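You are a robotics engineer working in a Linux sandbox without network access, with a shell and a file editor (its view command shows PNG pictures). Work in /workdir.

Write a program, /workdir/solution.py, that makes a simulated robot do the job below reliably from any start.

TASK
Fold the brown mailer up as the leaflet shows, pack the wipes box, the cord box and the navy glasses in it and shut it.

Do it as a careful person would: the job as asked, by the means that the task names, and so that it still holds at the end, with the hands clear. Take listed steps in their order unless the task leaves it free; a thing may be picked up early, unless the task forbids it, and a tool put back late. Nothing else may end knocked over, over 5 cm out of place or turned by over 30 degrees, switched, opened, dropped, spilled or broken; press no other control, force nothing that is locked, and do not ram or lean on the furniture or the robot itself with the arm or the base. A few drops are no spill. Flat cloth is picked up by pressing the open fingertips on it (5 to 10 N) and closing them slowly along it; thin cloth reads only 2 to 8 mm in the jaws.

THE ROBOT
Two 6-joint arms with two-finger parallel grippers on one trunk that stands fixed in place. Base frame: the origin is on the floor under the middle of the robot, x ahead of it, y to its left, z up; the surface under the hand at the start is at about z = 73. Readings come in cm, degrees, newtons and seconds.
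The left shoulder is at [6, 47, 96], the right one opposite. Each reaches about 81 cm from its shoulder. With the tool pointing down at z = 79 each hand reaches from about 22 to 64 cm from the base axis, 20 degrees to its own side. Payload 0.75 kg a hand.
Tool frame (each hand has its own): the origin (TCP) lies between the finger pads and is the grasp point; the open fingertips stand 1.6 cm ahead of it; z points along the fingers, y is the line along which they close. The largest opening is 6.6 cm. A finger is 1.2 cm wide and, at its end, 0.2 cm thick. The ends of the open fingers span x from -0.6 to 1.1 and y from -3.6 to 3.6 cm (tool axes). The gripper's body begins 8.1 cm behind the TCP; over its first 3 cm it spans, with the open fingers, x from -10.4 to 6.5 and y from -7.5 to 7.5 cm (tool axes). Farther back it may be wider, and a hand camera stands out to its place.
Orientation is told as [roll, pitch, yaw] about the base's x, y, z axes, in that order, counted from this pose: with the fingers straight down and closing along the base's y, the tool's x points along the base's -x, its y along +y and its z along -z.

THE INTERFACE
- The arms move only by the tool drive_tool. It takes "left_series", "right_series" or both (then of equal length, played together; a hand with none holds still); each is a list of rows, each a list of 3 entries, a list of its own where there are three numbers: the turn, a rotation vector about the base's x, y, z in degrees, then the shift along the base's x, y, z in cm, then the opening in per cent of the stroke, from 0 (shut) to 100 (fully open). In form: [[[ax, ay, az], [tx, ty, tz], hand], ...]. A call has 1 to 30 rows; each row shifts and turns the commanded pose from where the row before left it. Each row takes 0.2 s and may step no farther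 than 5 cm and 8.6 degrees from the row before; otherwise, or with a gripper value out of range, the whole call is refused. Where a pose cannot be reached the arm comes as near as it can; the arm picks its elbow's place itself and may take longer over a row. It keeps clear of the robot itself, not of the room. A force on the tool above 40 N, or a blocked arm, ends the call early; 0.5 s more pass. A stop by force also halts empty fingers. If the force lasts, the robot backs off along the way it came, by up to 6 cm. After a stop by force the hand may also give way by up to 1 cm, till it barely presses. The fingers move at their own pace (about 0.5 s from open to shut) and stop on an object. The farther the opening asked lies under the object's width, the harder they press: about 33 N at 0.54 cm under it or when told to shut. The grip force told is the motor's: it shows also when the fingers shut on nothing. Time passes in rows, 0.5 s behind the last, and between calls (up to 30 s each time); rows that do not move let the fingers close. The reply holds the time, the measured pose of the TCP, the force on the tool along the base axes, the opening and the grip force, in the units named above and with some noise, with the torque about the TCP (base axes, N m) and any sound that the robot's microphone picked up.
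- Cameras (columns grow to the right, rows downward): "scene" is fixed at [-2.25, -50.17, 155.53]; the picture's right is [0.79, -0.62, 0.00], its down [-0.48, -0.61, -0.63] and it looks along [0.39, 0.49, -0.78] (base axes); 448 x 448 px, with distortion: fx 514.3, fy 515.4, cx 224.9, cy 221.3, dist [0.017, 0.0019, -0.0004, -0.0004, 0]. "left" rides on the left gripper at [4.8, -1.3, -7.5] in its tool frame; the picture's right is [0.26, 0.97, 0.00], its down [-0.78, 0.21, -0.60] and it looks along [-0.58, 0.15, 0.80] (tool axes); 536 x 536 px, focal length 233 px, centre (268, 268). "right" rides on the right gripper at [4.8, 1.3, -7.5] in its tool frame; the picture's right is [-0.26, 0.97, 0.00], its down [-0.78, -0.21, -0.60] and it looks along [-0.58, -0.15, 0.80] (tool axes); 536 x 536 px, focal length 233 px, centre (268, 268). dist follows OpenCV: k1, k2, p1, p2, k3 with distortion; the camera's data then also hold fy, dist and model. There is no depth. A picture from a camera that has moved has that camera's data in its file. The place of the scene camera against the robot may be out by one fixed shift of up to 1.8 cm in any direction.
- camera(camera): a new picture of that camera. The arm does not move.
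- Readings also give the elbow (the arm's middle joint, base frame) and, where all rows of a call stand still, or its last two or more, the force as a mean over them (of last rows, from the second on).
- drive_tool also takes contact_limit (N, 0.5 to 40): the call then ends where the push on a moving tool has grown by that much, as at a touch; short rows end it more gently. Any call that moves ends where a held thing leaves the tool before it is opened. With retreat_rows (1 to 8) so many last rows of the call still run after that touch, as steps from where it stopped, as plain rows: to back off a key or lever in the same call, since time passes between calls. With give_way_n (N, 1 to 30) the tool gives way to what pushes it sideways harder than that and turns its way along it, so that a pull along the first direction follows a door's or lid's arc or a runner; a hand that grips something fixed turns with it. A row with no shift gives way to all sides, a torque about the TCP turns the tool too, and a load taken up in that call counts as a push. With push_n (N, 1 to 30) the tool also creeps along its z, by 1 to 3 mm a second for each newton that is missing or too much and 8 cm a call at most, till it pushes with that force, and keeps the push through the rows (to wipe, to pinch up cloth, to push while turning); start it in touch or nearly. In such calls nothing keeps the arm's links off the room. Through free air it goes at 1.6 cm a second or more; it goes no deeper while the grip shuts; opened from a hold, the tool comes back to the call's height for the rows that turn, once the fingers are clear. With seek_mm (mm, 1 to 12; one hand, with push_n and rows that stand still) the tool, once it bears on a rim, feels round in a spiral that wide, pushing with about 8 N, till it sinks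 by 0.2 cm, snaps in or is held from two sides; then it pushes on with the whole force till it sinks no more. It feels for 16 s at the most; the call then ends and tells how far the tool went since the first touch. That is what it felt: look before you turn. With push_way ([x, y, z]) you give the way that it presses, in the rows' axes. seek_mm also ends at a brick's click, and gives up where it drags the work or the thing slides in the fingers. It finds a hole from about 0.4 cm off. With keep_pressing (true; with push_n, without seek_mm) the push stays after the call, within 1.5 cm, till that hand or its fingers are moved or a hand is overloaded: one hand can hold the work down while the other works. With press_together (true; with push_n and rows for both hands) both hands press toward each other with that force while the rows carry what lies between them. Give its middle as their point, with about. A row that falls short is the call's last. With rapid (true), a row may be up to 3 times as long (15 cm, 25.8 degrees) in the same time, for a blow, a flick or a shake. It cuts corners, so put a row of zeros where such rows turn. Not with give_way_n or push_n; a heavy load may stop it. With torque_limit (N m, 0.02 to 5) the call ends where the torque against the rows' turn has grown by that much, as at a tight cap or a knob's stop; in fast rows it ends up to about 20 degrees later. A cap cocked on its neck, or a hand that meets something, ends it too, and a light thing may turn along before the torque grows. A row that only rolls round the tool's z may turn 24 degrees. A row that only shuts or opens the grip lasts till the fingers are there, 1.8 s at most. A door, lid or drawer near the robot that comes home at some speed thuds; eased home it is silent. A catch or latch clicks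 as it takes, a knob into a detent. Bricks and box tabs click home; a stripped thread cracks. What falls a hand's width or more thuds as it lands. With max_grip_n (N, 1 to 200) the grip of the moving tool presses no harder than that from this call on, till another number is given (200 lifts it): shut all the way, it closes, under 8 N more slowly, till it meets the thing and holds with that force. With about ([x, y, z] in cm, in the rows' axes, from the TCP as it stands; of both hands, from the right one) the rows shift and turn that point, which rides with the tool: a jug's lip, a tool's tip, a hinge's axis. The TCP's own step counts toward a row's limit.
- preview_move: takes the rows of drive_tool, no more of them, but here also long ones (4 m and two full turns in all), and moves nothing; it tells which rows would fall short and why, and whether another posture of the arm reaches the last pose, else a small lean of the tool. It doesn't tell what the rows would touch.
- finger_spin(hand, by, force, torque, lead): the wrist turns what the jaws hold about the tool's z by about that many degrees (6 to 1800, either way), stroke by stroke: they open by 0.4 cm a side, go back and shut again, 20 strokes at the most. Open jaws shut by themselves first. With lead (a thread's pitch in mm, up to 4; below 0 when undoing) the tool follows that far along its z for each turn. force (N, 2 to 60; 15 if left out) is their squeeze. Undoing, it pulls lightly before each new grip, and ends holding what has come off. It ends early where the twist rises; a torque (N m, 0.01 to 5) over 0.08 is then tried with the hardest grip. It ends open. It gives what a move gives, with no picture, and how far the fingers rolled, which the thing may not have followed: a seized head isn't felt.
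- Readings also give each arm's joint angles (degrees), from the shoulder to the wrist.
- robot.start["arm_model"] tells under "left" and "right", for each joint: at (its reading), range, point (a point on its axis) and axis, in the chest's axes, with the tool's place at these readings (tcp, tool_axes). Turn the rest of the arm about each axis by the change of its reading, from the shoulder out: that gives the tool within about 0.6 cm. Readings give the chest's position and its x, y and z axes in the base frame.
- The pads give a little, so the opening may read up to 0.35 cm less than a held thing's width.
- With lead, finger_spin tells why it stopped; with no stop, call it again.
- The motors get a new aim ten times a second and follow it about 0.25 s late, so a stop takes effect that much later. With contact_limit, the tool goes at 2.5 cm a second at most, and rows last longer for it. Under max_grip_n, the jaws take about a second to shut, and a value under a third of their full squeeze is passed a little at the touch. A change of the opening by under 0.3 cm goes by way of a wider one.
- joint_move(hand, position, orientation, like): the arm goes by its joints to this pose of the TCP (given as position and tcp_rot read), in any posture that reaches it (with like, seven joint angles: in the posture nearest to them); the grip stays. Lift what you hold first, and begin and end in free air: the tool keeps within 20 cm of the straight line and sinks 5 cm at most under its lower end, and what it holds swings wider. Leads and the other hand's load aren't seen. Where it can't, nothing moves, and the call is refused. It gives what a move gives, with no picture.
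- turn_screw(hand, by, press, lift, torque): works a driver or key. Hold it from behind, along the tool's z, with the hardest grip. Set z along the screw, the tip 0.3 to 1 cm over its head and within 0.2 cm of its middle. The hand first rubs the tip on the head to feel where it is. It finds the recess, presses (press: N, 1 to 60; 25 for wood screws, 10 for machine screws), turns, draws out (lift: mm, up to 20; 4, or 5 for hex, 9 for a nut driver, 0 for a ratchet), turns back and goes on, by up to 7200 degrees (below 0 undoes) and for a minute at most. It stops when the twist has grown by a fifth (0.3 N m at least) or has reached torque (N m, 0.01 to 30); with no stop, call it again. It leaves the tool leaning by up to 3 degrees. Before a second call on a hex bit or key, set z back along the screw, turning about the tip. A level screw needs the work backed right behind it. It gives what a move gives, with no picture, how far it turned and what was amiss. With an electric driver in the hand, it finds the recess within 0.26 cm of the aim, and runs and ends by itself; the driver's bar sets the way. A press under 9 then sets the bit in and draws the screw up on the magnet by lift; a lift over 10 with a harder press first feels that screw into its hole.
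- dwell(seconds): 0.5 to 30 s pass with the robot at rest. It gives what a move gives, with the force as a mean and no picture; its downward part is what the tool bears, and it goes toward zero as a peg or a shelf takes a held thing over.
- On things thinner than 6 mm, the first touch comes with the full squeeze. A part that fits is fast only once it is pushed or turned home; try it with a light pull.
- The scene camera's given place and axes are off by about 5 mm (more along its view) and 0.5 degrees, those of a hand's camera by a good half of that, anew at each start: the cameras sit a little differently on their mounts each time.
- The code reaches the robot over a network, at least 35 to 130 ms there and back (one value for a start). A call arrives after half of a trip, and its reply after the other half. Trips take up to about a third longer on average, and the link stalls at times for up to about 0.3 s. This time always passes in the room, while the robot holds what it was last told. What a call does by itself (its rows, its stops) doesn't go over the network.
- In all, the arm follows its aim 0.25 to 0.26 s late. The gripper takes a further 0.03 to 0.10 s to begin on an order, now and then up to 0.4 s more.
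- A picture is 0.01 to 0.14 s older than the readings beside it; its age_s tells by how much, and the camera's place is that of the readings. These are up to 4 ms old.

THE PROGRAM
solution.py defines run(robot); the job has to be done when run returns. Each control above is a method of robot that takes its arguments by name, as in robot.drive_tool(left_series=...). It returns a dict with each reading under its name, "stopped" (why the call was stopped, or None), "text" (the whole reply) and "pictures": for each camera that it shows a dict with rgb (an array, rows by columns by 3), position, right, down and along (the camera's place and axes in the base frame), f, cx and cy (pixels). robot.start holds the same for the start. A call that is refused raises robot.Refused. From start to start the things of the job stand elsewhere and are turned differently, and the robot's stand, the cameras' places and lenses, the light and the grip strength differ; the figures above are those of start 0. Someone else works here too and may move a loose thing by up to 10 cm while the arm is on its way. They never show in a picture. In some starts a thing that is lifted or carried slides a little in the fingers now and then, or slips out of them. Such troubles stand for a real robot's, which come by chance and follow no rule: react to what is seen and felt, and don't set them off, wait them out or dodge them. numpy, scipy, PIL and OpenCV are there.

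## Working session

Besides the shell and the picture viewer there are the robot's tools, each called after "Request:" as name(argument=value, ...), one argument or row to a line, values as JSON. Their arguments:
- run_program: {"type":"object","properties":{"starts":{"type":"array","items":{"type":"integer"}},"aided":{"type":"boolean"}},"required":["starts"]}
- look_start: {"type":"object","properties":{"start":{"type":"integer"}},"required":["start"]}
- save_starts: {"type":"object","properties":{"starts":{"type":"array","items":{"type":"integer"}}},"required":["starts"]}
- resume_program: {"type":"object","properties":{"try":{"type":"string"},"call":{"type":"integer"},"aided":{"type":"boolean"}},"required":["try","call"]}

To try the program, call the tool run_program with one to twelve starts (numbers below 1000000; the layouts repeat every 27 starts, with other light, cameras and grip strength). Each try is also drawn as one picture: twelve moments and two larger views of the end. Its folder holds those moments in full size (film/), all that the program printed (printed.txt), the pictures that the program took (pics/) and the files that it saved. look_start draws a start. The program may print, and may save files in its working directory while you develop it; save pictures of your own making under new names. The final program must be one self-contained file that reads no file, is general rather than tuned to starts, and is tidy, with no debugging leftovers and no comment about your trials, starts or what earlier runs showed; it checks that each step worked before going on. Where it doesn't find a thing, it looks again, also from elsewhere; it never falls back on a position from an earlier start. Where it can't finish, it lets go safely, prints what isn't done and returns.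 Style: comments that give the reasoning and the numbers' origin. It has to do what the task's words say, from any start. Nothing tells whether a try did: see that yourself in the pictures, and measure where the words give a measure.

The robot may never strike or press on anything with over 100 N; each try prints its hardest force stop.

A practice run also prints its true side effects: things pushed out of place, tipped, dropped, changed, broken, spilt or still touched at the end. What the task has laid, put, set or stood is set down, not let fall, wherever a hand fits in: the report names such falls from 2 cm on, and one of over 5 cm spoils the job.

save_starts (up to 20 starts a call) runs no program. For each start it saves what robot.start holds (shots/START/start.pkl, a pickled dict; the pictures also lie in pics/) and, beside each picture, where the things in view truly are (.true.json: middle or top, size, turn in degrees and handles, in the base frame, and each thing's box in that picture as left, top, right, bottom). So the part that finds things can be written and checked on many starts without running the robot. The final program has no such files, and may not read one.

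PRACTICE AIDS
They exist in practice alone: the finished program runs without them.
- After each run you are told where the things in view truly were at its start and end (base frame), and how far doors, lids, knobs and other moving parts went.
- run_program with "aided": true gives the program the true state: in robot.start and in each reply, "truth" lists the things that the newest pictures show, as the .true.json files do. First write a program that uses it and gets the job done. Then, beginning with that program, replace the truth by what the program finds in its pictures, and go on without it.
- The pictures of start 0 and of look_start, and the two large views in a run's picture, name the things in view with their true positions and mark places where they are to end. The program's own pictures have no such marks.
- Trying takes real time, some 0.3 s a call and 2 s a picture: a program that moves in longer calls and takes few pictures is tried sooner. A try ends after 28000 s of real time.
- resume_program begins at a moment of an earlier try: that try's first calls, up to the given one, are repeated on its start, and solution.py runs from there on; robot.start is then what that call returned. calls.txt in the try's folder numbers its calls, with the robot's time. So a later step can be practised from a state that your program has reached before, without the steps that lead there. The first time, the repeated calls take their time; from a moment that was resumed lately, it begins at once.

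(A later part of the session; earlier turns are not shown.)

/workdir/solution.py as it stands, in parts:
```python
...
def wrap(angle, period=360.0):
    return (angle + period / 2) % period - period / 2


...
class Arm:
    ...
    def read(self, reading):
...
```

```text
truly, at the start (base frame, cm): brown mailer middle [35.4, 0.9, 73.1], turned -66.0 degrees; wipes box middle [52.1, -28.9, 73.8], turned -30.0 degrees; brown mailer inside top [35.7, 1.0, 73.3], turned -66.0 degrees; cord box middle [53.8, 25.6, 73.8], turned 99.0 degrees; navy glasses middle [31.9, -32.9, 74.3], turned 4.0 degrees; brown mailer back wall middle [43.0, 4.2, 73.1], turned to -0.0 degrees (shut 90.0, open 0.0); brown mailer left back ear middle [38.1, 14.9, 73.1], turned to 0.0 degrees (shut 90.0, open 0.0); brown mailer left outer wall middle [30.1, 12.8, 73.1], turned to -0.0 degrees (shut 90.0, open 0.0); brown mailer left lid wing middle [45.9, 17.6, 73.1], turned to 0.0 degrees (shut 90.0, open 0.0); brown mailer lid middle [50.4, 7.5, 73.1], turned to -0.0 degrees (shut 90.0, open 0.0); brown mailer right inner wall middle [43.4, -17.3, 73.1], turned to -0.0 degrees (shut 90.0, open 0.0); brown mailer left wall top middle [28.7, 15.9, 73.1], turned to -0.0 degrees (shut 90.0, open 0.0); navy glasses left temple middle [32.3, -32.0, 73.2], turned to 85.0 degrees (shut 85.0, open 0.0); navy glasses right temple middle [31.3, -32.1, 73.8], turned to 87.6 degrees (shut 88.0, open 0.0); brown mailer right wall top middle [42.0, -14.2, 73.1], turned to -0.0 degrees (shut 90.0, open 0.0); brown mailer left inner wall middle [27.3, 19.0, 73.1], turned to -0.0 degrees (shut 90.0, open 0.0)
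truly, at the end (base frame, cm): brown mailer middle [35.4, 0.9, 73.1], turned -66.0 degrees; wipes box middle [52.1, -28.9, 73.8], turned -30.0 degrees; brown mailer inside top [35.7, 1.0, 73.3], turned -66.0 degrees; cord box middle [53.8, 25.6, 73.8], turned 99.0 degrees; navy glasses middle [31.9, -32.9, 74.3], turned 4.0 degrees; brown mailer back wall middle [43.0, 4.2, 73.1], turned to -0.0 degrees (shut 90.0, open 0.0); brown mailer left back ear middle [38.1, 14.9, 73.1], turned to 0.0 degrees (shut 90.0, open 0.0); brown mailer left outer wall middle [30.1, 12.8, 73.1], turned to -0.0 degrees (shut 90.0, open 0.0); brown mailer left lid wing middle [45.9, 17.6, 73.1], turned to 0.0 degrees (shut 90.0, open 0.0); brown mailer lid middle [50.4, 7.5, 73.1], turned to -0.0 degrees (shut 90.0, open 0.0); brown mailer right inner wall middle [43.4, -17.3, 73.1], turned to -0.0 degrees (shut 90.0, open 0.0); brown mailer left wall top middle [28.7, 15.9, 73.1], turned to -0.0 degrees (shut 90.0, open 0.0); navy glasses left temple middle [32.3, -32.0, 73.2], turned to 85.0 degrees (shut 85.0, open 0.0); navy glasses right temple middle [31.3, -32.1, 73.8], turned to 87.6 degrees (shut 88.0, open 0.0); brown mailer right wall top middle [42.0, -14.2, 73.1], turned to -0.0 degrees (shut 90.0, open 0.0); brown mailer left inner wall middle [27.3, 19.0, 73.1], turned to -0.0 degrees (shut 90.0, open 0.0)
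truly, parts that move: brown mailer back wall turns from 90 (shut) to 0 (open) degrees: -0 at the start, -0 to -0 on the way, -0 at the end; brown mailer left back ear turns from 90 (shut) to 0 (open) degrees: 0 at the start, 0 to 0 on the way, 0 at the end; brown mailer left outer wall turns from 90 (shut) to 0 (open) degrees: -0 at the start, -0 to -0 on the way, -0 at the end; brown mailer left lid wing turns from 90 (shut) to 0 (open) degrees: 0 at the start, 0 to 0 on the way, 0 at the end; brown mailer lid turns from 90 (shut) to 0 (open) degrees: -0 at the start, -0 to -0 on the way, -0 at the end; brown mailer right inner wall turns from 90 (shut) to 0 (open) degrees: -0 at the start, -0 to -0 on the way, -0 at the end; brown mailer left wall top turns from 90 (shut) to 0 (open) degrees: -0 at the start, -0 to -0 on the way, -0 at the end; navy glasses left temple turns from 85 (shut) to 0 (open) degrees: 85 at the start, 85 to 85 on the way, 85 at the end
Traceback (most recent call last):
  File "solution.py", line 2272, in <module>
    l=L[n-1]; i=l.rindex(br[n]); assert len(l)>120,(k,n)
                ~~~~~~~~^^^^^^^
ValueError: substring not found

start 121: the program crashed; ended at 0 s after 0 calls; force stops 0; side effects: none; picture: runs/087_start121/film.png
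truly, at the start (base frame, cm): brown mailer middle [30.9, -3.3, 73.1], turned -117.0 degrees; wipes box middle [65.9, -27.4, 73.8], turned -81.0 degrees; brown mailer inside top [31.3, -3.4, 73.3], turned -117.0 degrees; cord box middle [54.0, 20.9, 73.8], turned -30.0 degrees; navy glasses middle [44.1, -34.1, 74.3], turned -17.0 degrees; navy glasses right temple middle [43.8, -33.1, 73.8], turned to 87.6 degrees (shut 88.0, open 0.0); navy glasses left temple middle [44.8, -33.4, 73.2], turned to 85.0 degrees (shut 85.0, open 0.0); brown mailer left outer wall middle [36.8, 8.3, 73.1], turned to -0.0 degrees (shut 90.0, open 0.0); brown mailer right lid wing middle [40.6, -20.5, 73.1], turned to 0.0 degrees (shut 90.0, open 0.0); brown mailer left wall top middle [38.4, 11.4, 73.1], turned to -0.0 degrees (shut 90.0, open 0.0); brown mailer left back ear middle [43.5, 3.5, 73.1], turned to 0.0 degrees (shut 90.0, open 0.0); brown mailer left front ear middle [29.0, 10.9, 73.1], turned to -0.0 degrees (shut 90.0, open 0.0); brown mailer left inner wall middle [39.9, 14.5, 73.1], turned to -0.0 degrees (shut 90.0, open 0.0); brown mailer front wall middle [23.5, 0.5, 73.1], turned to 0.0 degrees (shut 90.0, open 0.0); brown mailer back wall middle [38.3, -7.0, 73.1], turned to -0.0 degrees (shut 90.0, open 0.0); brown mailer right back ear middle [32.9, -17.4, 73.1], turned to 0.0 degrees (shut 90.0, open 0.0)
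truly, at the end (base frame, cm): brown mailer middle [30.9, -3.3, 73.1], turned -117.0 degrees; wipes box middle [65.9, -27.4, 73.8], turned -81.0 degrees; brown mailer inside top [31.3, -3.4, 73.3], turned -117.0 degrees; cord box middle [54.0, 20.9, 73.8], turned -30.0 degrees; navy glasses middle [44.1, -34.1, 74.3], turned -17.0 degrees; navy glasses right temple middle [43.8, -33.1, 73.8], turned to 87.6 degrees (shut 88.0, open 0.0); navy glasses left temple middle [44.8, -33.4, 73.2], turned to 85.0 degrees (shut 85.0, open 0.0); brown mailer left outer wall middle [36.8, 8.3, 73.1], turned to -0.0 degrees (shut 90.0, open 0.0); brown mailer right lid wing middle [40.6, -20.5, 73.1], turned to 0.0 degrees (shut 90.0, open 0.0); brown mailer left wall top middle [38.4, 11.4, 73.1], turned to -0.0 degrees (shut 90.0, open 0.0); brown mailer left back ear middle [43.5, 3.5, 73.1], turned to 0.0 degrees (shut 90.0, open 0.0); brown mailer left front ear middle [29.0, 10.9, 73.1], turned to -0.0 degrees (shut 90.0, open 0.0); brown mailer left inner wall middle [39.9, 14.5, 73.1], turned to -0.0 degrees (shut 90.0, open 0.0); brown mailer front wall middle [23.5, 0.5, 73.1], turned to 0.0 degrees (shut 90.0, open 0.0); brown mailer back wall middle [38.3, -7.0, 73.1], turned to -0.0 degrees (shut 90.0, open 0.0); brown mailer right back ear middle [32.9, -17.4, 73.1], turned to 0.0 degrees (shut 90.0, open 0.0)
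truly, parts that move: navy glasses right temple turns from 88 (shut) to 0 (open) degrees: 87.6 at the start, 87.6 to 87.6 on the way, 87.6 at the end; navy glasses left temple turns from 85 (shut) to 0 (open) degrees: 85 at the start, 85 to 85 on the way, 85 at the end; brown mailer left outer wall turns from 90 (shut) to 0 (open) degrees: -0 at the start, -0 to -0 on the way, -0 at the end; brown mailer right lid wing turns from 90 (shut) to 0 (open) degrees: 0 at the start, 0 to 0 on the way, 0 at the end; brown mailer left wall top turns from 90 (shut) to 0 (open) degrees: -0 at the start, -0 to -0 on the way, -0 at the end; brown mailer left back ear turns from 90 (shut) to 0 (open) degrees: 0 at the start, 0 to 0 on the way, 0 at the end; brown mailer left front ear turns from 90 (shut) to 0 (open) degrees: -0 at the start, -0 to -0 on the way, -0 at the end; brown mailer left inner wall turns from 90 (shut) to 0 (open) degrees: -0 at the start, -0 to -0 on the way, -0 at the end
Traceback (most recent call last):
  File "solution.py", line 2272, in <module>
    l=L[n-1]; i=l.rindex(br[n]); assert len(l)>120,(k,n)
                ~~~~~~~~^^^^^^^
ValueError: substring not found

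start 122: the program crashed; ended at 0 s after 0 calls; force stops 0; side effects: none; picture: runs/087_start122/film.png
truly, at the start (base frame, cm): brown mailer middle [31.8, 2.4, 73.1], turned -88.0 degrees; wipes box middle [54.3, -18.6, 73.8], turned -115.0 degrees; brown mailer inside top [32.2, 2.4, 73.3], turned -88.0 degrees; cord box middle [45.7, 23.5, 73.8], turned 151.0 degrees; navy glasses middle [41.8, -28.7, 74.3], turned -3.0 degrees; brown mailer right inner wall middle [32.4, -17.5, 73.1], turned to -0.0 degrees (shut 90.0, open 0.0); brown mailer right wall top middle [32.3, -14.1, 73.1], turned to -0.0 degrees (shut 90.0, open 0.0); brown mailer right back ear middle [40.3, -9.1, 73.1], turned to 0.0 degrees (shut 90.0, open 0.0); brown mailer right outer wall middle [32.2, -10.6, 73.1], turned to -0.0 degrees (shut 90.0, open 0.0); navy glasses right temple middle [41.4, -27.8, 73.8], turned to 87.6 degrees (shut 88.0, open 0.0); navy glasses left temple middle [42.3, -27.9, 73.2], turned to 85.0 degrees (shut 85.0, open 0.0); brown mailer right lid wing middle [48.5, -8.2, 73.1], turned to 0.0 degrees (shut 90.0, open 0.0); brown mailer left outer wall middle [31.4, 15.4, 73.1], turned to -0.0 degrees (shut 90.0, open 0.0); brown mailer left wall top middle [31.3, 18.8, 73.1], turned to -0.0 degrees (shut 90.0, open 0.0); brown mailer left back ear middle [39.6, 14.4, 73.1], turned to 0.0 degrees (shut 90.0, open 0.0); brown mailer right front ear middle [24.0, -9.6, 73.1], turned to -0.0 degrees (shut 90.0, open 0.0)
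truly, at the end (base frame, cm): brown mailer middle [31.8, 2.4, 73.1], turned -88.0 degrees; wipes box middle [54.3, -18.6, 73.8], turned -115.0 degrees; brown mailer inside top [32.2, 2.4, 73.3], turned -88.0 degrees; cord box middle [45.7, 23.5, 73.8], turned 151.0 degrees; navy glasses middle [41.8, -28.7, 74.3], turned -3.0 degrees; brown mailer right inner wall middle [32.4, -17.5, 73.1], turned to -0.0 degrees (shut 90.0, open 0.0); brown mailer right wall top middle [32.3, -14.1, 73.1], turned to -0.0 degrees (shut 90.0, open 0.0); brown mailer right back ear middle [40.3, -9.1, 73.1], turned to 0.0 degrees (shut 90.0, open 0.0); brown mailer right outer wall middle [32.2, -10.6, 73.1], turned to -0.0 degrees (shut 90.0, open 0.0); navy glasses right temple middle [41.4, -27.8, 73.8], turned to 87.6 degrees (shut 88.0, open 0.0); navy glasses left temple middle [42.3, -27.9, 73.2], turned to 85.0 degrees (shut 85.0, open 0.0); brown mailer right lid wing middle [48.5, -8.2, 73.1], turned to 0.0 degrees (shut 90.0, open 0.0); brown mailer left outer wall middle [31.4, 15.4, 73.1], turned to -0.0 degrees (shut 90.0, open 0.0); brown mailer left wall top middle [31.3, 18.8, 73.1], turned to -0.0 degrees (shut 90.0, open 0.0); brown mailer left back ear middle [39.6, 14.4, 73.1], turned to 0.0 degrees (shut 90.0, open 0.0); brown mailer right front ear middle [24.0, -9.6, 73.1], turned to -0.0 degrees (shut 90.0, open 0.0)
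truly, parts that move: brown mailer right inner wall turns from 90 (shut) to 0 (open) degrees: -0 at the start, -0 to -0 on the way, -0 at the end; brown mailer right wall top turns from 90 (shut) to 0 (open) degrees: -0 at the start, -0 to -0 on the way, -0 at the end; brown mailer right back ear turns from 90 (shut) to 0 (open) degrees: 0 at the start, 0 to 0 on the way, 0 at the end; brown mailer right outer wall turns from 90 (shut) to 0 (open) degrees: -0 at the start, -0 to -0 on the way, -0 at the end; navy glasses right temple turns from 88 (shut) to 0 (open) degrees: 87.6 at the start, 87.6 to 87.6 on the way, 87.6 at the end; navy glasses left temple turns from 85 (shut) to 0 (open) degrees: 85 at the start, 85 to 85 on the way, 85 at the end; brown mailer right lid wing turns from 90 (shut) to 0 (open) degrees: 0 at the start, 0 to 0 on the way, 0 at the end; brown mailer left outer wall turns from 90 (shut) to 0 (open) degrees: -0 at the start, -0 to -0 on the way, -0 at the end
Traceback (most recent call last):
  File "solution.py", line 2272, in <module>
    l=L[n-1]; i=l.rindex(br[n]); assert len(l)>120,(k,n)
                ~~~~~~~~^^^^^^^
ValueError: substring not found

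start 123: the program crashed; ended at 0 s after 0 calls; force stops 0; side effects: none; picture: runs/087_start123/film.png
truly, at the start (base frame, cm): brown mailer middle [30.5, -0.8, 73.1], turned -71.0 degrees; wipes box middle [46.9, -26.3, 73.8], turned -153.0 degrees; brown mailer inside top [30.9, -0.6, 73.3], turned -71.0 degrees; cord box middle [59.2, 26.7, 73.8], turned -87.0 degrees; navy glasses middle [29.9, -26.5, 74.3], turned -26.0 degrees; brown mailer left lid wing middle [42.6, 14.9, 73.1], turned to 0.0 degrees (shut 90.0, open 0.0); brown mailer left back ear middle [34.5, 13.0, 73.1], turned to 0.0 degrees (shut 90.0, open 0.0); brown mailer lid middle [46.1, 4.5, 73.1], turned to -0.0 degrees (shut 90.0, open 0.0); brown mailer back wall middle [38.4, 1.9, 73.1], turned to -0.0 degrees (shut 90.0, open 0.0); brown mailer left outer wall middle [26.3, 11.6, 73.1], turned to -0.0 degrees (shut 90.0, open 0.0); brown mailer left wall top middle [25.2, 14.9, 73.1], turned to -0.0 degrees (shut 90.0, open 0.0); brown mailer tuck flap middle [53.4, 7.0, 73.1], turned to -0.0 degrees (shut 90.0, open 0.0); brown mailer left inner wall middle [24.2, 18.1, 73.1], turned to -0.0 degrees (shut 90.0, open 0.0); brown mailer right lid wing middle [49.6, -6.0, 73.1], turned to 0.0 degrees (shut 90.0, open 0.0); brown mailer left front ear middle [19.0, 7.8, 73.1], turned to -0.0 degrees (shut 90.0, open 0.0); brown mailer right back ear middle [42.0, -9.3, 73.1], turned to 0.0 degrees (shut 90.0, open 0.0)
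truly, at the end (base frame, cm): brown mailer middle [30.5, -0.8, 73.1], turned -71.0 degrees; wipes box middle [46.9, -26.3, 73.8], turned -153.0 degrees; brown mailer inside top [30.9, -0.6, 73.3], turned -71.0 degrees; cord box middle [59.2, 26.7, 73.8], turned -87.0 degrees; navy glasses middle [29.9, -26.5, 74.3], turned -26.0 degrees; brown mailer left lid wing middle [42.6, 14.9, 73.1], turned to 0.0 degrees (shut 90.0, open 0.0); brown mailer left back ear middle [34.5, 13.0, 73.1], turned to 0.0 degrees (shut 90.0, open 0.0); brown mailer lid middle [46.1, 4.5, 73.1], turned to -0.0 degrees (shut 90.0, open 0.0); brown mailer back wall middle [38.4, 1.9, 73.1], turned to -0.0 degrees (shut 90.0, open 0.0); brown mailer left outer wall middle [26.3, 11.6, 73.1], turned to -0.0 degrees (shut 90.0, open 0.0); brown mailer left wall top middle [25.2, 14.9, 73.1], turned to -0.0 degrees (shut 90.0, open 0.0); brown mailer tuck flap middle [53.4, 7.0, 73.1], turned to -0.0 degrees (shut 90.0, open 0.0); brown mailer left inner wall middle [24.2, 18.1, 73.1], turned to -0.0 degrees (shut 90.0, open 0.0); brown mailer right lid wing middle [49.6, -6.0, 73.1], turned to 0.0 degrees (shut 90.0, open 0.0); brown mailer left front ear middle [19.0, 7.8, 73.1], turned to -0.0 degrees (shut 90.0, open 0.0); brown mailer right back ear middle [42.0, -9.3, 73.1], turned to 0.0 degrees (shut 90.0, open 0.0)
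truly, parts that move: brown mailer left lid wing turns from 90 (shut) to 0 (open) degrees: 0 at the start, 0 to 0 on the way, 0 at the end; brown mailer left back ear turns from 90 (shut) to 0 (open) degrees: 0 at the start, 0 to 0 on the way, 0 at the end; brown mailer lid turns from 90 (shut) to 0 (open) degrees: -0 at the start, -0 to -0 on the way, -0 at the end; brown mailer back wall turns from 90 (shut) to 0 (open) degrees: -0 at the start, -0 to -0 on the way, -0 at the end; brown mailer left outer wall turns from 90 (shut) to 0 (open) degrees: -0 at the start, -0 to -0 on the way, -0 at the end; brown mailer left wall top turns from 90 (shut) to 0 (open) degrees: -0 at the start, -0 to -0 on the way, -0 at the end; brown mailer tuck flap turns from 90 (shut) to 0 (open) degrees: -0 at the start, -0 to -0 on the way, -0 at the end; brown mailer left inner wall turns from 90 (shut) to 0 (open) degrees: -0 at the start, -0 to -0 on the way, -0 at the end
Traceback (most recent call last):
  File "solution.py", line 2272, in <module>
    l=L[n-1]; i=l.rindex(br[n]); assert len(l)>120,(k,n)
                ~~~~~~~~^^^^^^^
ValueError: substring not found
```

```bash
cd /workdir && cat mk && echo ---- && cat build && echo ---- && ls src dev out | head -150 && cat dev/wrap.py | head -40
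```

```text
#!/bin/bash
# mk eNN [RUN_START CALL]
cat src/[a-y]_*.py dev/tr.py dev/wrap.py dev/$1.py > solution.py
if [ -n "$2" ]; then python3 - "$2" "$3" >> solution.py <<'Q'
import sys,pickle,glob,base64,zlib
r=(sys.argv[1]+'_*').split('_'); n=int(sys.argv[2])
S=pickle.load(open(glob.glob('runs/%03d_start%s/states.pkl'%(int(r[0]),r[1]))[0],'rb'))
print(f'N0={n}\nSTATE={base64.b64encode(S[n])!r}' if n in S else f'N0={n}')
if n not in S: print('NO STATE',sorted(S),file=sys.stderr)
Q
fi
python3 -c "compile(open('solution.py').read(),'s','exec')"
----
#!/usr/bin/env python3
import glob,re,ast,sys
s=open('/workdir/src/0_head.txt').read()+''.join(open(f).read() for f in sorted(glob.glob('/workdir/src/[a-y]_*.py')))
s=''.join(l for l in s.splitlines(True) if not re.match(r'\s*(rep\(|DEV)',l))
t=ast.parse(s); assert 'DEV' not in s and not re.search(r'\brep\(',s)
names=set(n.name for n in ast.walk(t) if isinstance(n,(ast.FunctionDef,ast.ClassDef)))|set(n.id for n in ast.walk(t) if isinstance(n,ast.Name))|set(a.asname or a.name for n in ast.walk(t) if isinstance(n,(ast.Import,ast.ImportFrom)) for a in n.names)|set(n.attr for n in ast.walk(t) if isinstance(n,ast.Attribute) and isinstance(n.ctx,ast.Store))
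print('once:',[n for n in names if len(re.findall(r'\b%s\b'%n,s))<2])
for f in ast.walk(t):
    if isinstance(f,ast.FunctionDef):
        st={n.id for n in ast.walk(f) if isinstance(n,ast.Name) and isinstance(n.ctx,ast.Store)}|{a.arg for a in f.args.args}
        ld={n.id for n in ast.walk(f) if isinstance(n,ast.Name) and isinstance(n.ctx,ast.Load)}
        if st-ld-{'_','self'}: print('unused',f.name,st-ld-{'_','self'})
print(len(s.splitlines()),'lines; longer than 124:',[i+1 for i,l in enumerate(s.splitlines()) if len(l)>124])
open(sys.argv[1] if sys.argv[1:] else '/workdir/solution.py','w').write(s)
----
dev:
an.py
c1.py
c2.py
cal.pkl
cal1.py
cal2.py
cal3.py
calls.py
chk.py
d_job_059.bak
d_job_060.bak
d_job_065.bak
d_job_066.bak
dry.py
dry2.py
e01.py
e02.py
e03.py
e04.py
e05.py
e06.py
e07.py
e08.py
e09.py
e10.py
e11.py
e12.py
e13.py
e14.py
e15.py
e16.py
e17.py
e18.py
e19.py
e20.py
e21.py
e22.py
e23.py
e24.py
e25.py
e26.py
e27.py
e28.py
e29.py
e30.py
e31.py
e32.py
e33.py
e34.py
e35.py
e36.py
e37.py
e40.py
e50.py
e51.py
e52.py
e53.py
e54.py
e55.py
ed.py
fit0.py
gen_cal.py
geo.py
inside.py
jb.py
lay.py
layouts.pkl
lib0.py
lib1.py
low.py
mask.pkl
mont.py
old
s20.py
s21.py
s22.py
s23.py
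s24.py
s25.py
s26.py
s27.py
s28.py
s29.py
s30.py
s31.py
s32.py
s33.py
s34.py
s35.py
s36.py
s37.py
s38.py
s39.py
s40.py
s41.py
s42.py
summ.py
t1.py
t10.py
t11.py
t2.py
t20.py
t21.py
t22.py
t23.py
t3.py
t4.py
t5.py
t6.py
t7.py
t8.py
t9.py
thing.py
tr.py
u.py
v0.py
walls.py
work.pkl
wrap.py

out:
a.png
d3.txt
final.py
inside_086.png
leaf.png
low.pkl
m.png
m1.png
o0
o1
sc0.png
sc1.png
sc2.png
solution_086.py
src_076
src_078
src_083
src_084
src_085
src_086
src_086pre
x1.txt

src:
0_head.txt
a_core.py
b_model.py
c_1view.py
import glob,ast
B={'a_c':{144:'(0, 0.55'},
'b_m':{47:'for name, panel'},
'c_1':{119:'for k in',169:'outward @ axes.T, reach'},
'c_2':{54:'for a in TURNS',56:'(0, 0), 1.5',134:'weighted @ (pull',143:'for centre',159:'if panel.parent',183:'4 if abs'},
'd_1':{52:'for side, arm',130:'for side in SIDES',203:'*(pose._replace',234:'+ (f" ('},
'd_2':{39:'for lift',68:'pace=2.0',132:'pace=0.8',178:'*(behind_lid(angle)',181:'side: press(143',182:'("back ear", LEFT)',209:'pace=0.6',259:'under((20, 0, 14)',347:'self.right_wall'},
'd_3':{46:'vec(*point',90:'- (grown(tips',120:'pace=1.5',155:'for foot',241:'self.move_aside',252:'key=self'},
'd_4':{87:'6.0, -force',116:'gap, push',121:'ridge(112, 48'}}
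for k,br in B.items():
    f=glob.glob(f'/workdir/src/{k}*.py')[0]; s=open(f).read(); L=s.split('\n')
    for n in sorted(br,reverse=True):
        l=L[n-1]; i=l.rindex(br[n]); assert len(l)>120,(k,n)
        st=[]
        for ll in L[max(0,n-4):n-1]+[l[:i]]:
            for j,c in enumerate(ll):
                if c in '([{': st.append(j)
                elif c in ')]}' and st: st.pop()
        ind=st[-1]+1 if l[i-1] not in '([{' else len(l)-len(l.lstrip())+4
        L[n-1]=l[:i].rstrip()+'\n'+' '*ind+l[i:]
    t='\n'.join(L); assert ast.dump(ast.parse(s))==ast.dump(ast.parse(t)),k
    open(f,'w').write(t)
```

```bash
cd /workdir && diff -r out/src_086 src; wc -l out/solution_086.py
```

```text
diff -r out/src_086/a_core.py src/a_core.py
3a4
> from contextlib import suppress
diff -r out/src_086/d_4shut.py src/d_4shut.py
27,28c27,28
<     def pinch(self, side, pose):
<         self.travel({side: pose._replace(gap=3.5)}, 7, 0.25)
---
>     def pinch(self, side, pose, approach=7.0):
>         self.travel({side: pose._replace(gap=3.5)}, approach, 0.25)
87c87,106
<         self.look({("wing", side): 95, "lid": lid})
---
>         self.look({("wing", side): 103 if lower else 95, "lid": lid})
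> 
>     def square_wing(self, side, attempt):
>         """Turn back the wing that the long clip has left well past square; the friction in its crease keeps it so.
> 
>         The hand has only the gap between the robot's deck and the tuck flap, and leaves it sideways.
>         """
>         def at(angle, gap=0.0):
>             point = self.mailer.folded({("wing", LEFT): angle}).point(("wing", LEFT), 16.6, 12.3)
>             return self.mailer.pose(side, point, rot_y(-lid) @ rot_z(angle - 90) @ aim(0, 22 + lid), gap)
> 
>         lid, goal = self.mailer.angles["lid"], 93 - attempt
>         self.pinch(side, at(self.mailer.angles["wing", side]), 4.0)
>         self.go({side: at(goal)}, turn_pace=3, rest=2)
>         rep('squared', side)
>         self.go({side: at(goal, 3.0)}, rest=2)
>         clear = backed(at(goal, 3.0), 4)
>         self.go({side: [clear, shifted(clear, self.mailer.axes @ vec(1, 8 * side, 1))]}, pace=1.5, free=True)
>         rep('left', side)
>         self.look({("wing", side): goal})
166a186,187
>         with suppress(Trouble):     # a wing that leans in does not keep the lid from shutting
>             self.until(lambda _: self.mailer.angles["wing", RIGHT] < 98.5, self.square_wing, RIGHT)
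2174 out/solution_086.py
```

```bash
cd /workdir && cp out/solution_086.py solution.py && mv dev/wrap.py dev/linewrap.py && python3 - <<'E'
s=open('runs/085_start70/solution.py').read()
tr=open('dev/tr.py').read(); e=open('dev/e52.py').read()
i=s.index(tr)+len(tr)
j=s.rfind(e)
print(i,j,len(s))
open('dev/wrap.py','w').write(s[i:j] if j>0 else s[i:])
E
wc dev/wrap.py; cat dev/e52.py; cat src/d_4shut.py
```

```text
115372 120962 121097
  91  401 5590 dev/wrap.py
_survey=Job.survey
def survey(job):
    v=_survey(job); DEV_FRAME(job); return v
Job.survey=survey
def main(job,resumed):
    job.do()


# ---------------------------------------------------------------- shutting

class Job(Packer):
    """Shuts the lid, and does all the steps in their order."""

    def __init__(self, robot):
        super().__init__(robot)
        self.undone = ["folding the mailer", *(f"packing the {thing.name}" for thing in THINGS), "shutting the lid"]

    def on_tuck(self, side, **angles):
        """The pinch on the tuck flap, from its side."""
        return self.mailer.folded(angles).on(side, "tuck", (25.0, 4.6), tool_axes(vec(-sin(12), -cos(12), 0), X))

    def on_wing(self, side, angle):
        """The pinch on a wing that stands at an angle."""
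        return self.mailer.folded({("wing", LEFT): angle}).on(
            side, ("wing", LEFT), (15.7, 11.6), tool_axes(vec(-sin(55), -cos(55), 0), Y))

    def clip(self, side, angle, behind, out=0.0, radius=3.4, **angles):
        """One fingertip on a wing that stands at an angle, the other behind the lid."""
        _, v, z = Mailer(0, 0, 0, {("wing", LEFT): angle}).point(("wing", LEFT), 0, WING_CREASE + radius, 0)
        return self.mailer.folded(angles).on(side, "lid", (16.6, v + out + 0.1, (z - behind) / 2),
                                             tool_axes(vec(-sin(30), -cos(30), 0), X), z + behind)

    def pinch(self, side, pose, approach=7.0):
        self.travel({side: pose._replace(gap=3.5)}, approach, 0.25)
        self.go({side: pose}, rest=2, max_grip_n=200)
        rep('pinch', side)
        if self.arms[side].opening < CARD / 3:
            raise Trouble("the fingers missed the card")

    def let_go(self, side):
        pose = self.arms[side].goal._replace(gap=3.0, push=np.zeros(3))
        self.go({side: pose}, rest=2)
        self.go({side: backed(pose, 7)}, free=True)
        rep('let go')

    def crease_tuck(self, side, attempt):
        """Twist the tuck flap over. The other hand holds the lid by a wing, or the box would swing up."""
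        start = self.mailer.angles["tuck"]
        self.pinch(-side, self.on_wing(-side, self.mailer.angles["wing", -side]))
        self.pinch(side, self.on_tuck(side))
        self.go({side: [self.on_tuck(side, tuck=angle) for angle in np.linspace(start, 118 + 4 * attempt, 8)]})
        rep('tuck', side)
        self.go({side: [self.on_tuck(side, tuck=angle) for angle in (100, 85, 70, 56)]})
        self.let_go(side)
        self.let_go(-side)
        self.look({"tuck": 55})

    def fold_wing(self, side, lower, attempt):
        """Twist a wing half way, then clip it flat on the lid so that it stays square.

        With `lower`, the clip then also swings the lid down and back, which leaves it leaning forward.
        """
        start = self.mailer.angles["wing", side]
        self.pinch(-side, self.on_tuck(-side))
        if start < 35:
            self.pinch(side, self.on_wing(side, start))
            self.go({side: [self.on_wing(side, angle) for angle in (*np.linspace(start, 96, 6), 80, 62, 48)]})
            self.let_go(side)
            start = 48
        self.mailer = self.mailer.folded({("wing", side): start})
        radius = np.interp(start, (55, 80), (3.4, 5.8))
        self.travel({side: self.clip(side, start - 5, np.interp(start, (55, 80), (1.5, 0.6)), 4, radius)}, 0, 0.3)
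        self.place({side: self.clip(side, start - 5, 1.5, 1)}, within=0.2)
        self.go({side: [self.clip(side, angle, 1.5) for angle in (50, 70, 90, 105)]}, pace=0.5)
        rep('105', side)
        self.go({side: [self.clip(side, angle, 0.0) for angle in (125, 145, 160, 168)]}, pace=0.3)
        self.go({side: self.clip(side, 170, 0.0)._replace(gap=0.0)}, rest=8 + 6 * attempt, max_grip_n=12)
        rep('clip', side)
        lid = self.mailer.angles["lid"]
        if lower:
            self.let_go(-side)
            way = [self.clip(side, 170, 0.0, lid=angle)._replace(gap=0.0, push=-2 * Z)
                   for angle in (*np.linspace(lid, 58, 6), 46, 35, 24)]
            self.go({side: way[:6]})
            rep('58', side)
            self.go({side: way[6:]})
            lid = 24
        self.go({side: [self.clip(side, *stage, lid=lid) for stage in (
            (160, 0.1, 0, 3.4), (140, 0.3, 0, 4.4), (110, 0.5, 0, 5.8), (90, 0.6, 1, 5.8), (90, 0.6, 7, 5.8))]},
            pace=0.7, free=True)
        if not lower:
            self.let_go(-side)
        self.look({("wing", side): 103 if lower else 95, "lid": lid})

    def square_wing(self, side, attempt):
        """Turn back the wing that the long clip has left well past square; the friction in its crease keeps it so.

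        The hand has only the gap between the robot's deck and the tuck flap, and leaves it sideways.
        """
        def at(angle, gap=0.0):
            point = self.mailer.folded({("wing", LEFT): angle}).point(("wing", LEFT), 16.6, 12.3)
            return self.mailer.pose(side, point, rot_y(-lid) @ rot_z(angle - 90) @ aim(0, 22 + lid), gap)

        lid, goal = self.mailer.angles["lid"], 93 - attempt
        self.pinch(side, at(self.mailer.angles["wing", side]), 4.0)
        self.go({side: at(goal)}, turn_pace=3, rest=2)
        rep('squared', side)
        self.go({side: at(goal, 3.0)}, rest=2)
        clear = backed(at(goal, 3.0), 4)
        self.go({side: [clear, shifted(clear, self.mailer.axes @ vec(1, 8 * side, 1))]}, pace=1.5, free=True)
        rep('left', side)
        self.look({("wing", side): goal})

    def on_lid(self, side, lid, force):
        """One fingertip near the middle of the lid, which stands at an angle."""
        point = self.mailer.folded({"lid": lid}).point("lid", TUCK_CREASE - 4.2, 1.0, 0)
        return self.mailer.pose(side, point, rot_y(np.interp(lid, (68, 85), (0, 12))) @ aim(-90, 62),
                                6.0, -force * Z, (0, 3.0, 0))

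    def hold_wall(self, side):
        """Hold the box down by the top of a side wall.

        The fingers lie low and on its outer half, so that they leave the inner edge free for the wing to pass.
        """
        arm, across = self.arms[side], self.mailer.axes[:, 1]
        axes, point = aim(-90, 24), (-1.7, 9.72)
        wanted = pose = self.mailer.pose(side, (*point, WALL + CARD), axes, 4.6, spot=lowest_spot(axes, 0))
        self.travel({side: shifted(pose, 0.8 * Z)}, 4, 0.12)
        # The joints settle by up to 0.4 cm as they take the load, and the wall allows for half of that.
        for landing in range(4):
            if landing:
                self.place({side: [shifted(arm.pose(), 0.5 * Z), shifted(pose, 0.8 * Z)]}, within=0.12, pace=0.5)
            self.go({side: [pose, pose._replace(push=-16 * Z)]}, pace=0.5)
            rep('held', side)
            astray = (arm.pose().tip - wanted.tip) @ across
            if abs(astray) < 0.22:
                break
            pose = shifted(pose, -0.5 * astray * across)
        self.holds[side] = point
        self.glance()

    def enter_tuck(self, side):
        """Pinch over the ridge of lid and tuck flap, and steer the flap in behind the front wall."""
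        def ridge(tuck, lid, gap=6.0, pitch=0.0, force=0.0, clear=0.0):
            near = self.mailer.folded({"tuck": tuck, "lid": lid}).point("tuck", TUCK_CREASE + 3.4, 1.0, -clear)
            push = force * vec(-cos(lid + tuck), 0, -sin(lid + tuck) - 0.3)
            return self.mailer.pose(side, near, rot_y(-pitch) @ aim(-90, 62 + 0.35 * pitch),
                                    gap, push, (0, -gap / 2, 0))

        self.hold_wall(-side)
        tuck, lid = self.mailer.angles["tuck"], self.mailer.angles["lid"]
        self.travel({side: ridge(tuck, lid, clear=1.0)}, 2, 0.2)
        self.go({side: [ridge(tuck, lid), ridge(tuck + 15, 42, force=1.5), ridge(95, 46, force=3),
                        ridge(112, 48, force=4)]},
                pace=0.4, rest=1, max_grip_n=200)
        rep('112', side)
        self.go({side: [ridge(118, 54, 4.6, 14, 4), ridge(118, 60, 4.3, 20, 3), ridge(116, 66, 4.3, 24, 3)]},
                pace=0.3, turn_pace=3, rest=1)
        rep('entered', side)
        # The lid has to be held down before the pinch opens, or the flap springs out again.
        self.go({side: [self.arms[side].goal._replace(push=self.mailer.axes @ vec(1.5, 0, -7)),
                        self.on_lid(side, 68, 7), self.on_lid(side, 76, 6)]}, pace=0.5, rest=1)
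        rep('76', side)
        self.go({-side: backed(self.arms[-side].goal, 5)}, pace=1, free=True)
        self.holds.clear()

    def shut_lid(self, side, attempt):
        """Press the lid shut, once the tuck flap is behind the front wall."""
        lid = self.mailer.angles["lid"]
        if lid < 66:
            self.enter_tuck(side)
        else:
            self.travel({side: shifted(self.on_lid(side, lid, 0), Z)}, 3, 0.3)
        self.work({side: [self.on_lid(side, 85, 6), self.on_lid(side, 91, 8 + 2 * attempt)]}, pace=0.5, rest=2)
        rep('shut', side)
        self.go({side: shifted(self.on_lid(side, 91, 0), 6 * Z)}, pace=1, free=True)
        self.look({"back": 90, "lid": 90, "tuck": 90})

    def is_shut(self):
        """The lid is level to within 0.3 cm at its front, and the tuck flap points down."""
        angles = self.mailer.angles
        return angles["back"] + angles["lid"] > 178.2 and angles["tuck"] > 70

    def shut(self):
        """Steps 6 and 7 of the leaflet: wings and tuck flap folded, lid shut."""
        self.until(lambda angles: angles["tuck"] > 42, self.crease_tuck, RIGHT)
        self.until(lambda angles: angles["wing", LEFT] > 85, self.fold_wing, LEFT, False)
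        self.until(lambda angles: angles["wing", RIGHT] > 85 and angles["lid"] > 10, self.fold_wing, RIGHT, True)
        # The lowered lid is in the way of dragging, and one hand reaches it well within 4 cm of the spot.
        if np.linalg.norm(self.mailer.centre[:2] - self.spot) < 4 and abs(self.mailer.yaw) < 12:
            self.spot = None
        with suppress(Trouble):     # a wing that leans in does not keep the lid from shutting
            self.until(lambda _: self.mailer.angles["wing", RIGHT] < 98.5, self.square_wing, RIGHT)
        self.until(lambda _: self.is_shut(), self.shut_lid, RIGHT)

    def do(self):
        self.fold_tray(*self.make_room(self.survey()))
        self.undone.pop(0)
        self.holds.clear()
        self.look()
        for thing in THINGS:
            self.until(lambda _: thing not in self.places, self.pack, thing)
            self.undone.pop(0)
        self.shut()
        self.undone.pop(0)

    def stand_clear(self):
        """Let go, and lift both hands well away from the work."""
        self.withdraw()
        for side, arm in self.arms.items():
            raised = at_height(arm.goal, max(arm.goal.tip[2] - TABLE, 16))
            self.rig.move({side: [shifted(raised, 4 * side * Y), shifted(raised, 10 * side * Y)]}, free=True)


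def run(robot):
    job = Job(robot)
    try:
        job.do()
    except (Trouble, robot.Refused) as trouble:
        print(f"Stopped because {trouble}. Not done: {', '.join(job.undone)}.")
        job.stand_clear()
    else:
        print("The mailer is folded, packed and shut.")
```

```bash
cd /workdir && ./mk e52 && mkdir -p /tmp/imp && cp solution.py /tmp/imp/sol_dev.py && cd /tmp/imp && python3 -c "
import sol_dev, inspect
print(inspect.getsource(sol_dev.run))
print(hasattr(sol_dev.Job,'square_wing'))
"; cd /workdir; grep -n "self.rig\b" src/*.py | head -5; grep -n "def withdraw" -A16 src/*.py; grep -n "def until" -A32 src/*.py
```

```text
def run(robot):
    global SPY
    SPY=Spy(robot,globals().get('N0',0)); job=SPY.job=Job(SPY); t0=time.time(); end='END'
    try: main(job,restore(job))
    except Trouble as e: end='ABORT '+str(e)
    except Exception: end='CRASH '+traceback.format_exc()[-300:]
    rep(end); SPY.save()
    print(end,f'{SPY.t:.0f}s real {time.time()-t0:.0f}s;',' '.join(x[3:] for x in SPY.steps if not x.endswith(' 0')).replace('an arm was stopped','!')[:300])

True
src/d_1hands.py:37:        self.rig = Rig(robot)
src/d_1hands.py:38:        self.arms = self.rig.arms
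src/d_1hands.py:47:        if not self.rig.move(paths, **options):
src/d_1hands.py:55:        if not self.halted and not self.rig.move(paths, **options):
src/d_1hands.py:59:                self.rig.move(holding)
src/d_1hands.py:113:    def withdraw(self):
src/d_1hands.py-114-        """Let go of whatever the hands hold or press on, and back them off."""
src/d_1hands.py-115-        order = sorted(self.arms.items(), key=lambda item: item[0] in self.holds)
src/d_1hands.py-116-        self.rig.loads, self.halted, self.holds = {}, False, {}
src/d_1hands.py-117-        for side, arm in order:
src/d_1hands.py-118-            pose = arm.pose()._replace(gap=min(arm.opening + 1.5, STROKE) if arm.opening > 0.1 else 0.0)
src/d_1hands.py-119-            self.rig.move({side: pose}, rest=2, max_grip_n=200)
src/d_1hands.py-120-            if self.mailer and self.clearance(side, pose) < 2:
src/d_1hands.py-121-                self.rig.move({side: backed(pose, 5)}, pace=1.5, free=True)
src/d_1hands.py-122-
src/d_1hands.py-123-    def view(self, side):
src/d_1hands.py-124-        picture = self.rig.robot.camera(camera=NAME[side])["pictures"][NAME[side]]
src/d_1hands.py-125-        return View(self.arms[side], picture, self.arms[-side])
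src/d_1hands.py-126-
src/d_1hands.py-127-    def survey(self):
src/d_1hands.py-128-        """Calibrate on the flat blank, if need be from further places. Gives the pictures."""
src/d_1hands.py-129-        views = []
--
src/d_3pack.py:29:    def withdraw(self):
src/d_3pack.py-30-        """Before letting go, put back what a hand still carries."""
src/d_3pack.py-31-        for side, arm in self.arms.items():
src/d_3pack.py-32-            if side in self.rig.loads and arm.opening > 1:
src/d_3pack.py-33-                way = self.route(side, at_height(arm.goal, 9.5), at_height(self.source, 9.5))
src/d_3pack.py-34-                self.rig.move({side: [*way, self.source]}, pace=1.5)
src/d_3pack.py-35-        super().withdraw()
src/d_3pack.py-36-
src/d_3pack.py-37-    def nearer_hand(self, point):
src/d_3pack.py-38-        return LEFT if point[1] > self.mailer.centre[1] else RIGHT
src/d_3pack.py-39-
src/d_3pack.py-40-    def overlook(self, point):
src/d_3pack.py-41-        """A picture of the table round a point: from above, or aslant where the hand cannot get over it."""
src/d_3pack.py-42-        side = self.nearer_hand(point)
src/d_3pack.py-43-        for aside in range(0, 30, 4):
src/d_3pack.py-44-            y = point[1] + side * aside
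src/d_3pack.py-45-            farthest = shoulder(side)[0] + np.sqrt(54 ** 2 - min(abs(y - shoulder(side)[1]), 47) ** 2)
src/d_1hands.py:215:    def until(self, done, step, *args):
src/d_1hands.py-216-        """Repeat a step till the mailer is seen to be as it should. Each step is told how firmly to try."""
src/d_1hands.py-217-        def is_done():
src/d_1hands.py-218-            bonus = 1 + 0.025 * np.clip(attempt - 1, 0, FIRMEST)    # once a fold was tried again, a little less will do
src/d_1hands.py-219-            return done({name: angle * bonus for name, angle in self.mailer.angles.items()})
src/d_1hands.py-220-
src/d_1hands.py-221-        upset = None
src/d_1hands.py-222-        for attempt in range(TRIES + 1):
src/d_1hands.py-223-            try:
src/d_1hands.py-224-                # A bad hold would spoil every try, so every other one begins afresh.
src/d_1hands.py-225-                if upset or (attempt in (2, 4) and not is_done()):
src/d_1hands.py-226-                    self.withdraw()
src/d_1hands.py-227-                    self.look()
src/d_1hands.py-228-                    upset = None
src/d_1hands.py-229-                if is_done():
src/d_1hands.py-230-                    return
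src/d_1hands.py-231-                if attempt < TRIES:
src/d_1hands.py-232-                    rep(f"== {step.__name__}{args} {attempt}")
src/d_1hands.py-233-                    self.realign()
src/d_1hands.py-234-                    step(*args, min(attempt, FIRMEST))
src/d_1hands.py-235-            except Trouble as trouble:
src/d_1hands.py-236-                rep(f"!! {trouble}", *SIDES)
src/d_1hands.py-237-                upset = trouble
src/d_1hands.py-238-        raise Trouble(f"the step '{step.__name__.replace('_', ' ')}' failed {TRIES} times"
src/d_1hands.py-239-                      + (f" ({upset})" if upset else ""))
src/d_1hands.py-240-
src/d_1hands.py-241-    def hold_down(self, side, point, axes=aim(-90, 58, 180), gap=0.0):
src/d_1hands.py-242-        """Press the blank on the table with both fingertips; 22 N hold against a push of 10 N."""
src/d_1hands.py-243-        if self.holds.get(side) == point:
src/d_1hands.py-244-            return
src/d_1hands.py-245-        if -side in self.holds:
src/d_1hands.py-246-            self.travel({-side: self.lookout(-side)})
src/d_1hands.py-247-        pose = self.mailer.pose(side, (*point, CARD), axes, gap, spot=lowest_spot(axes, gap))
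```

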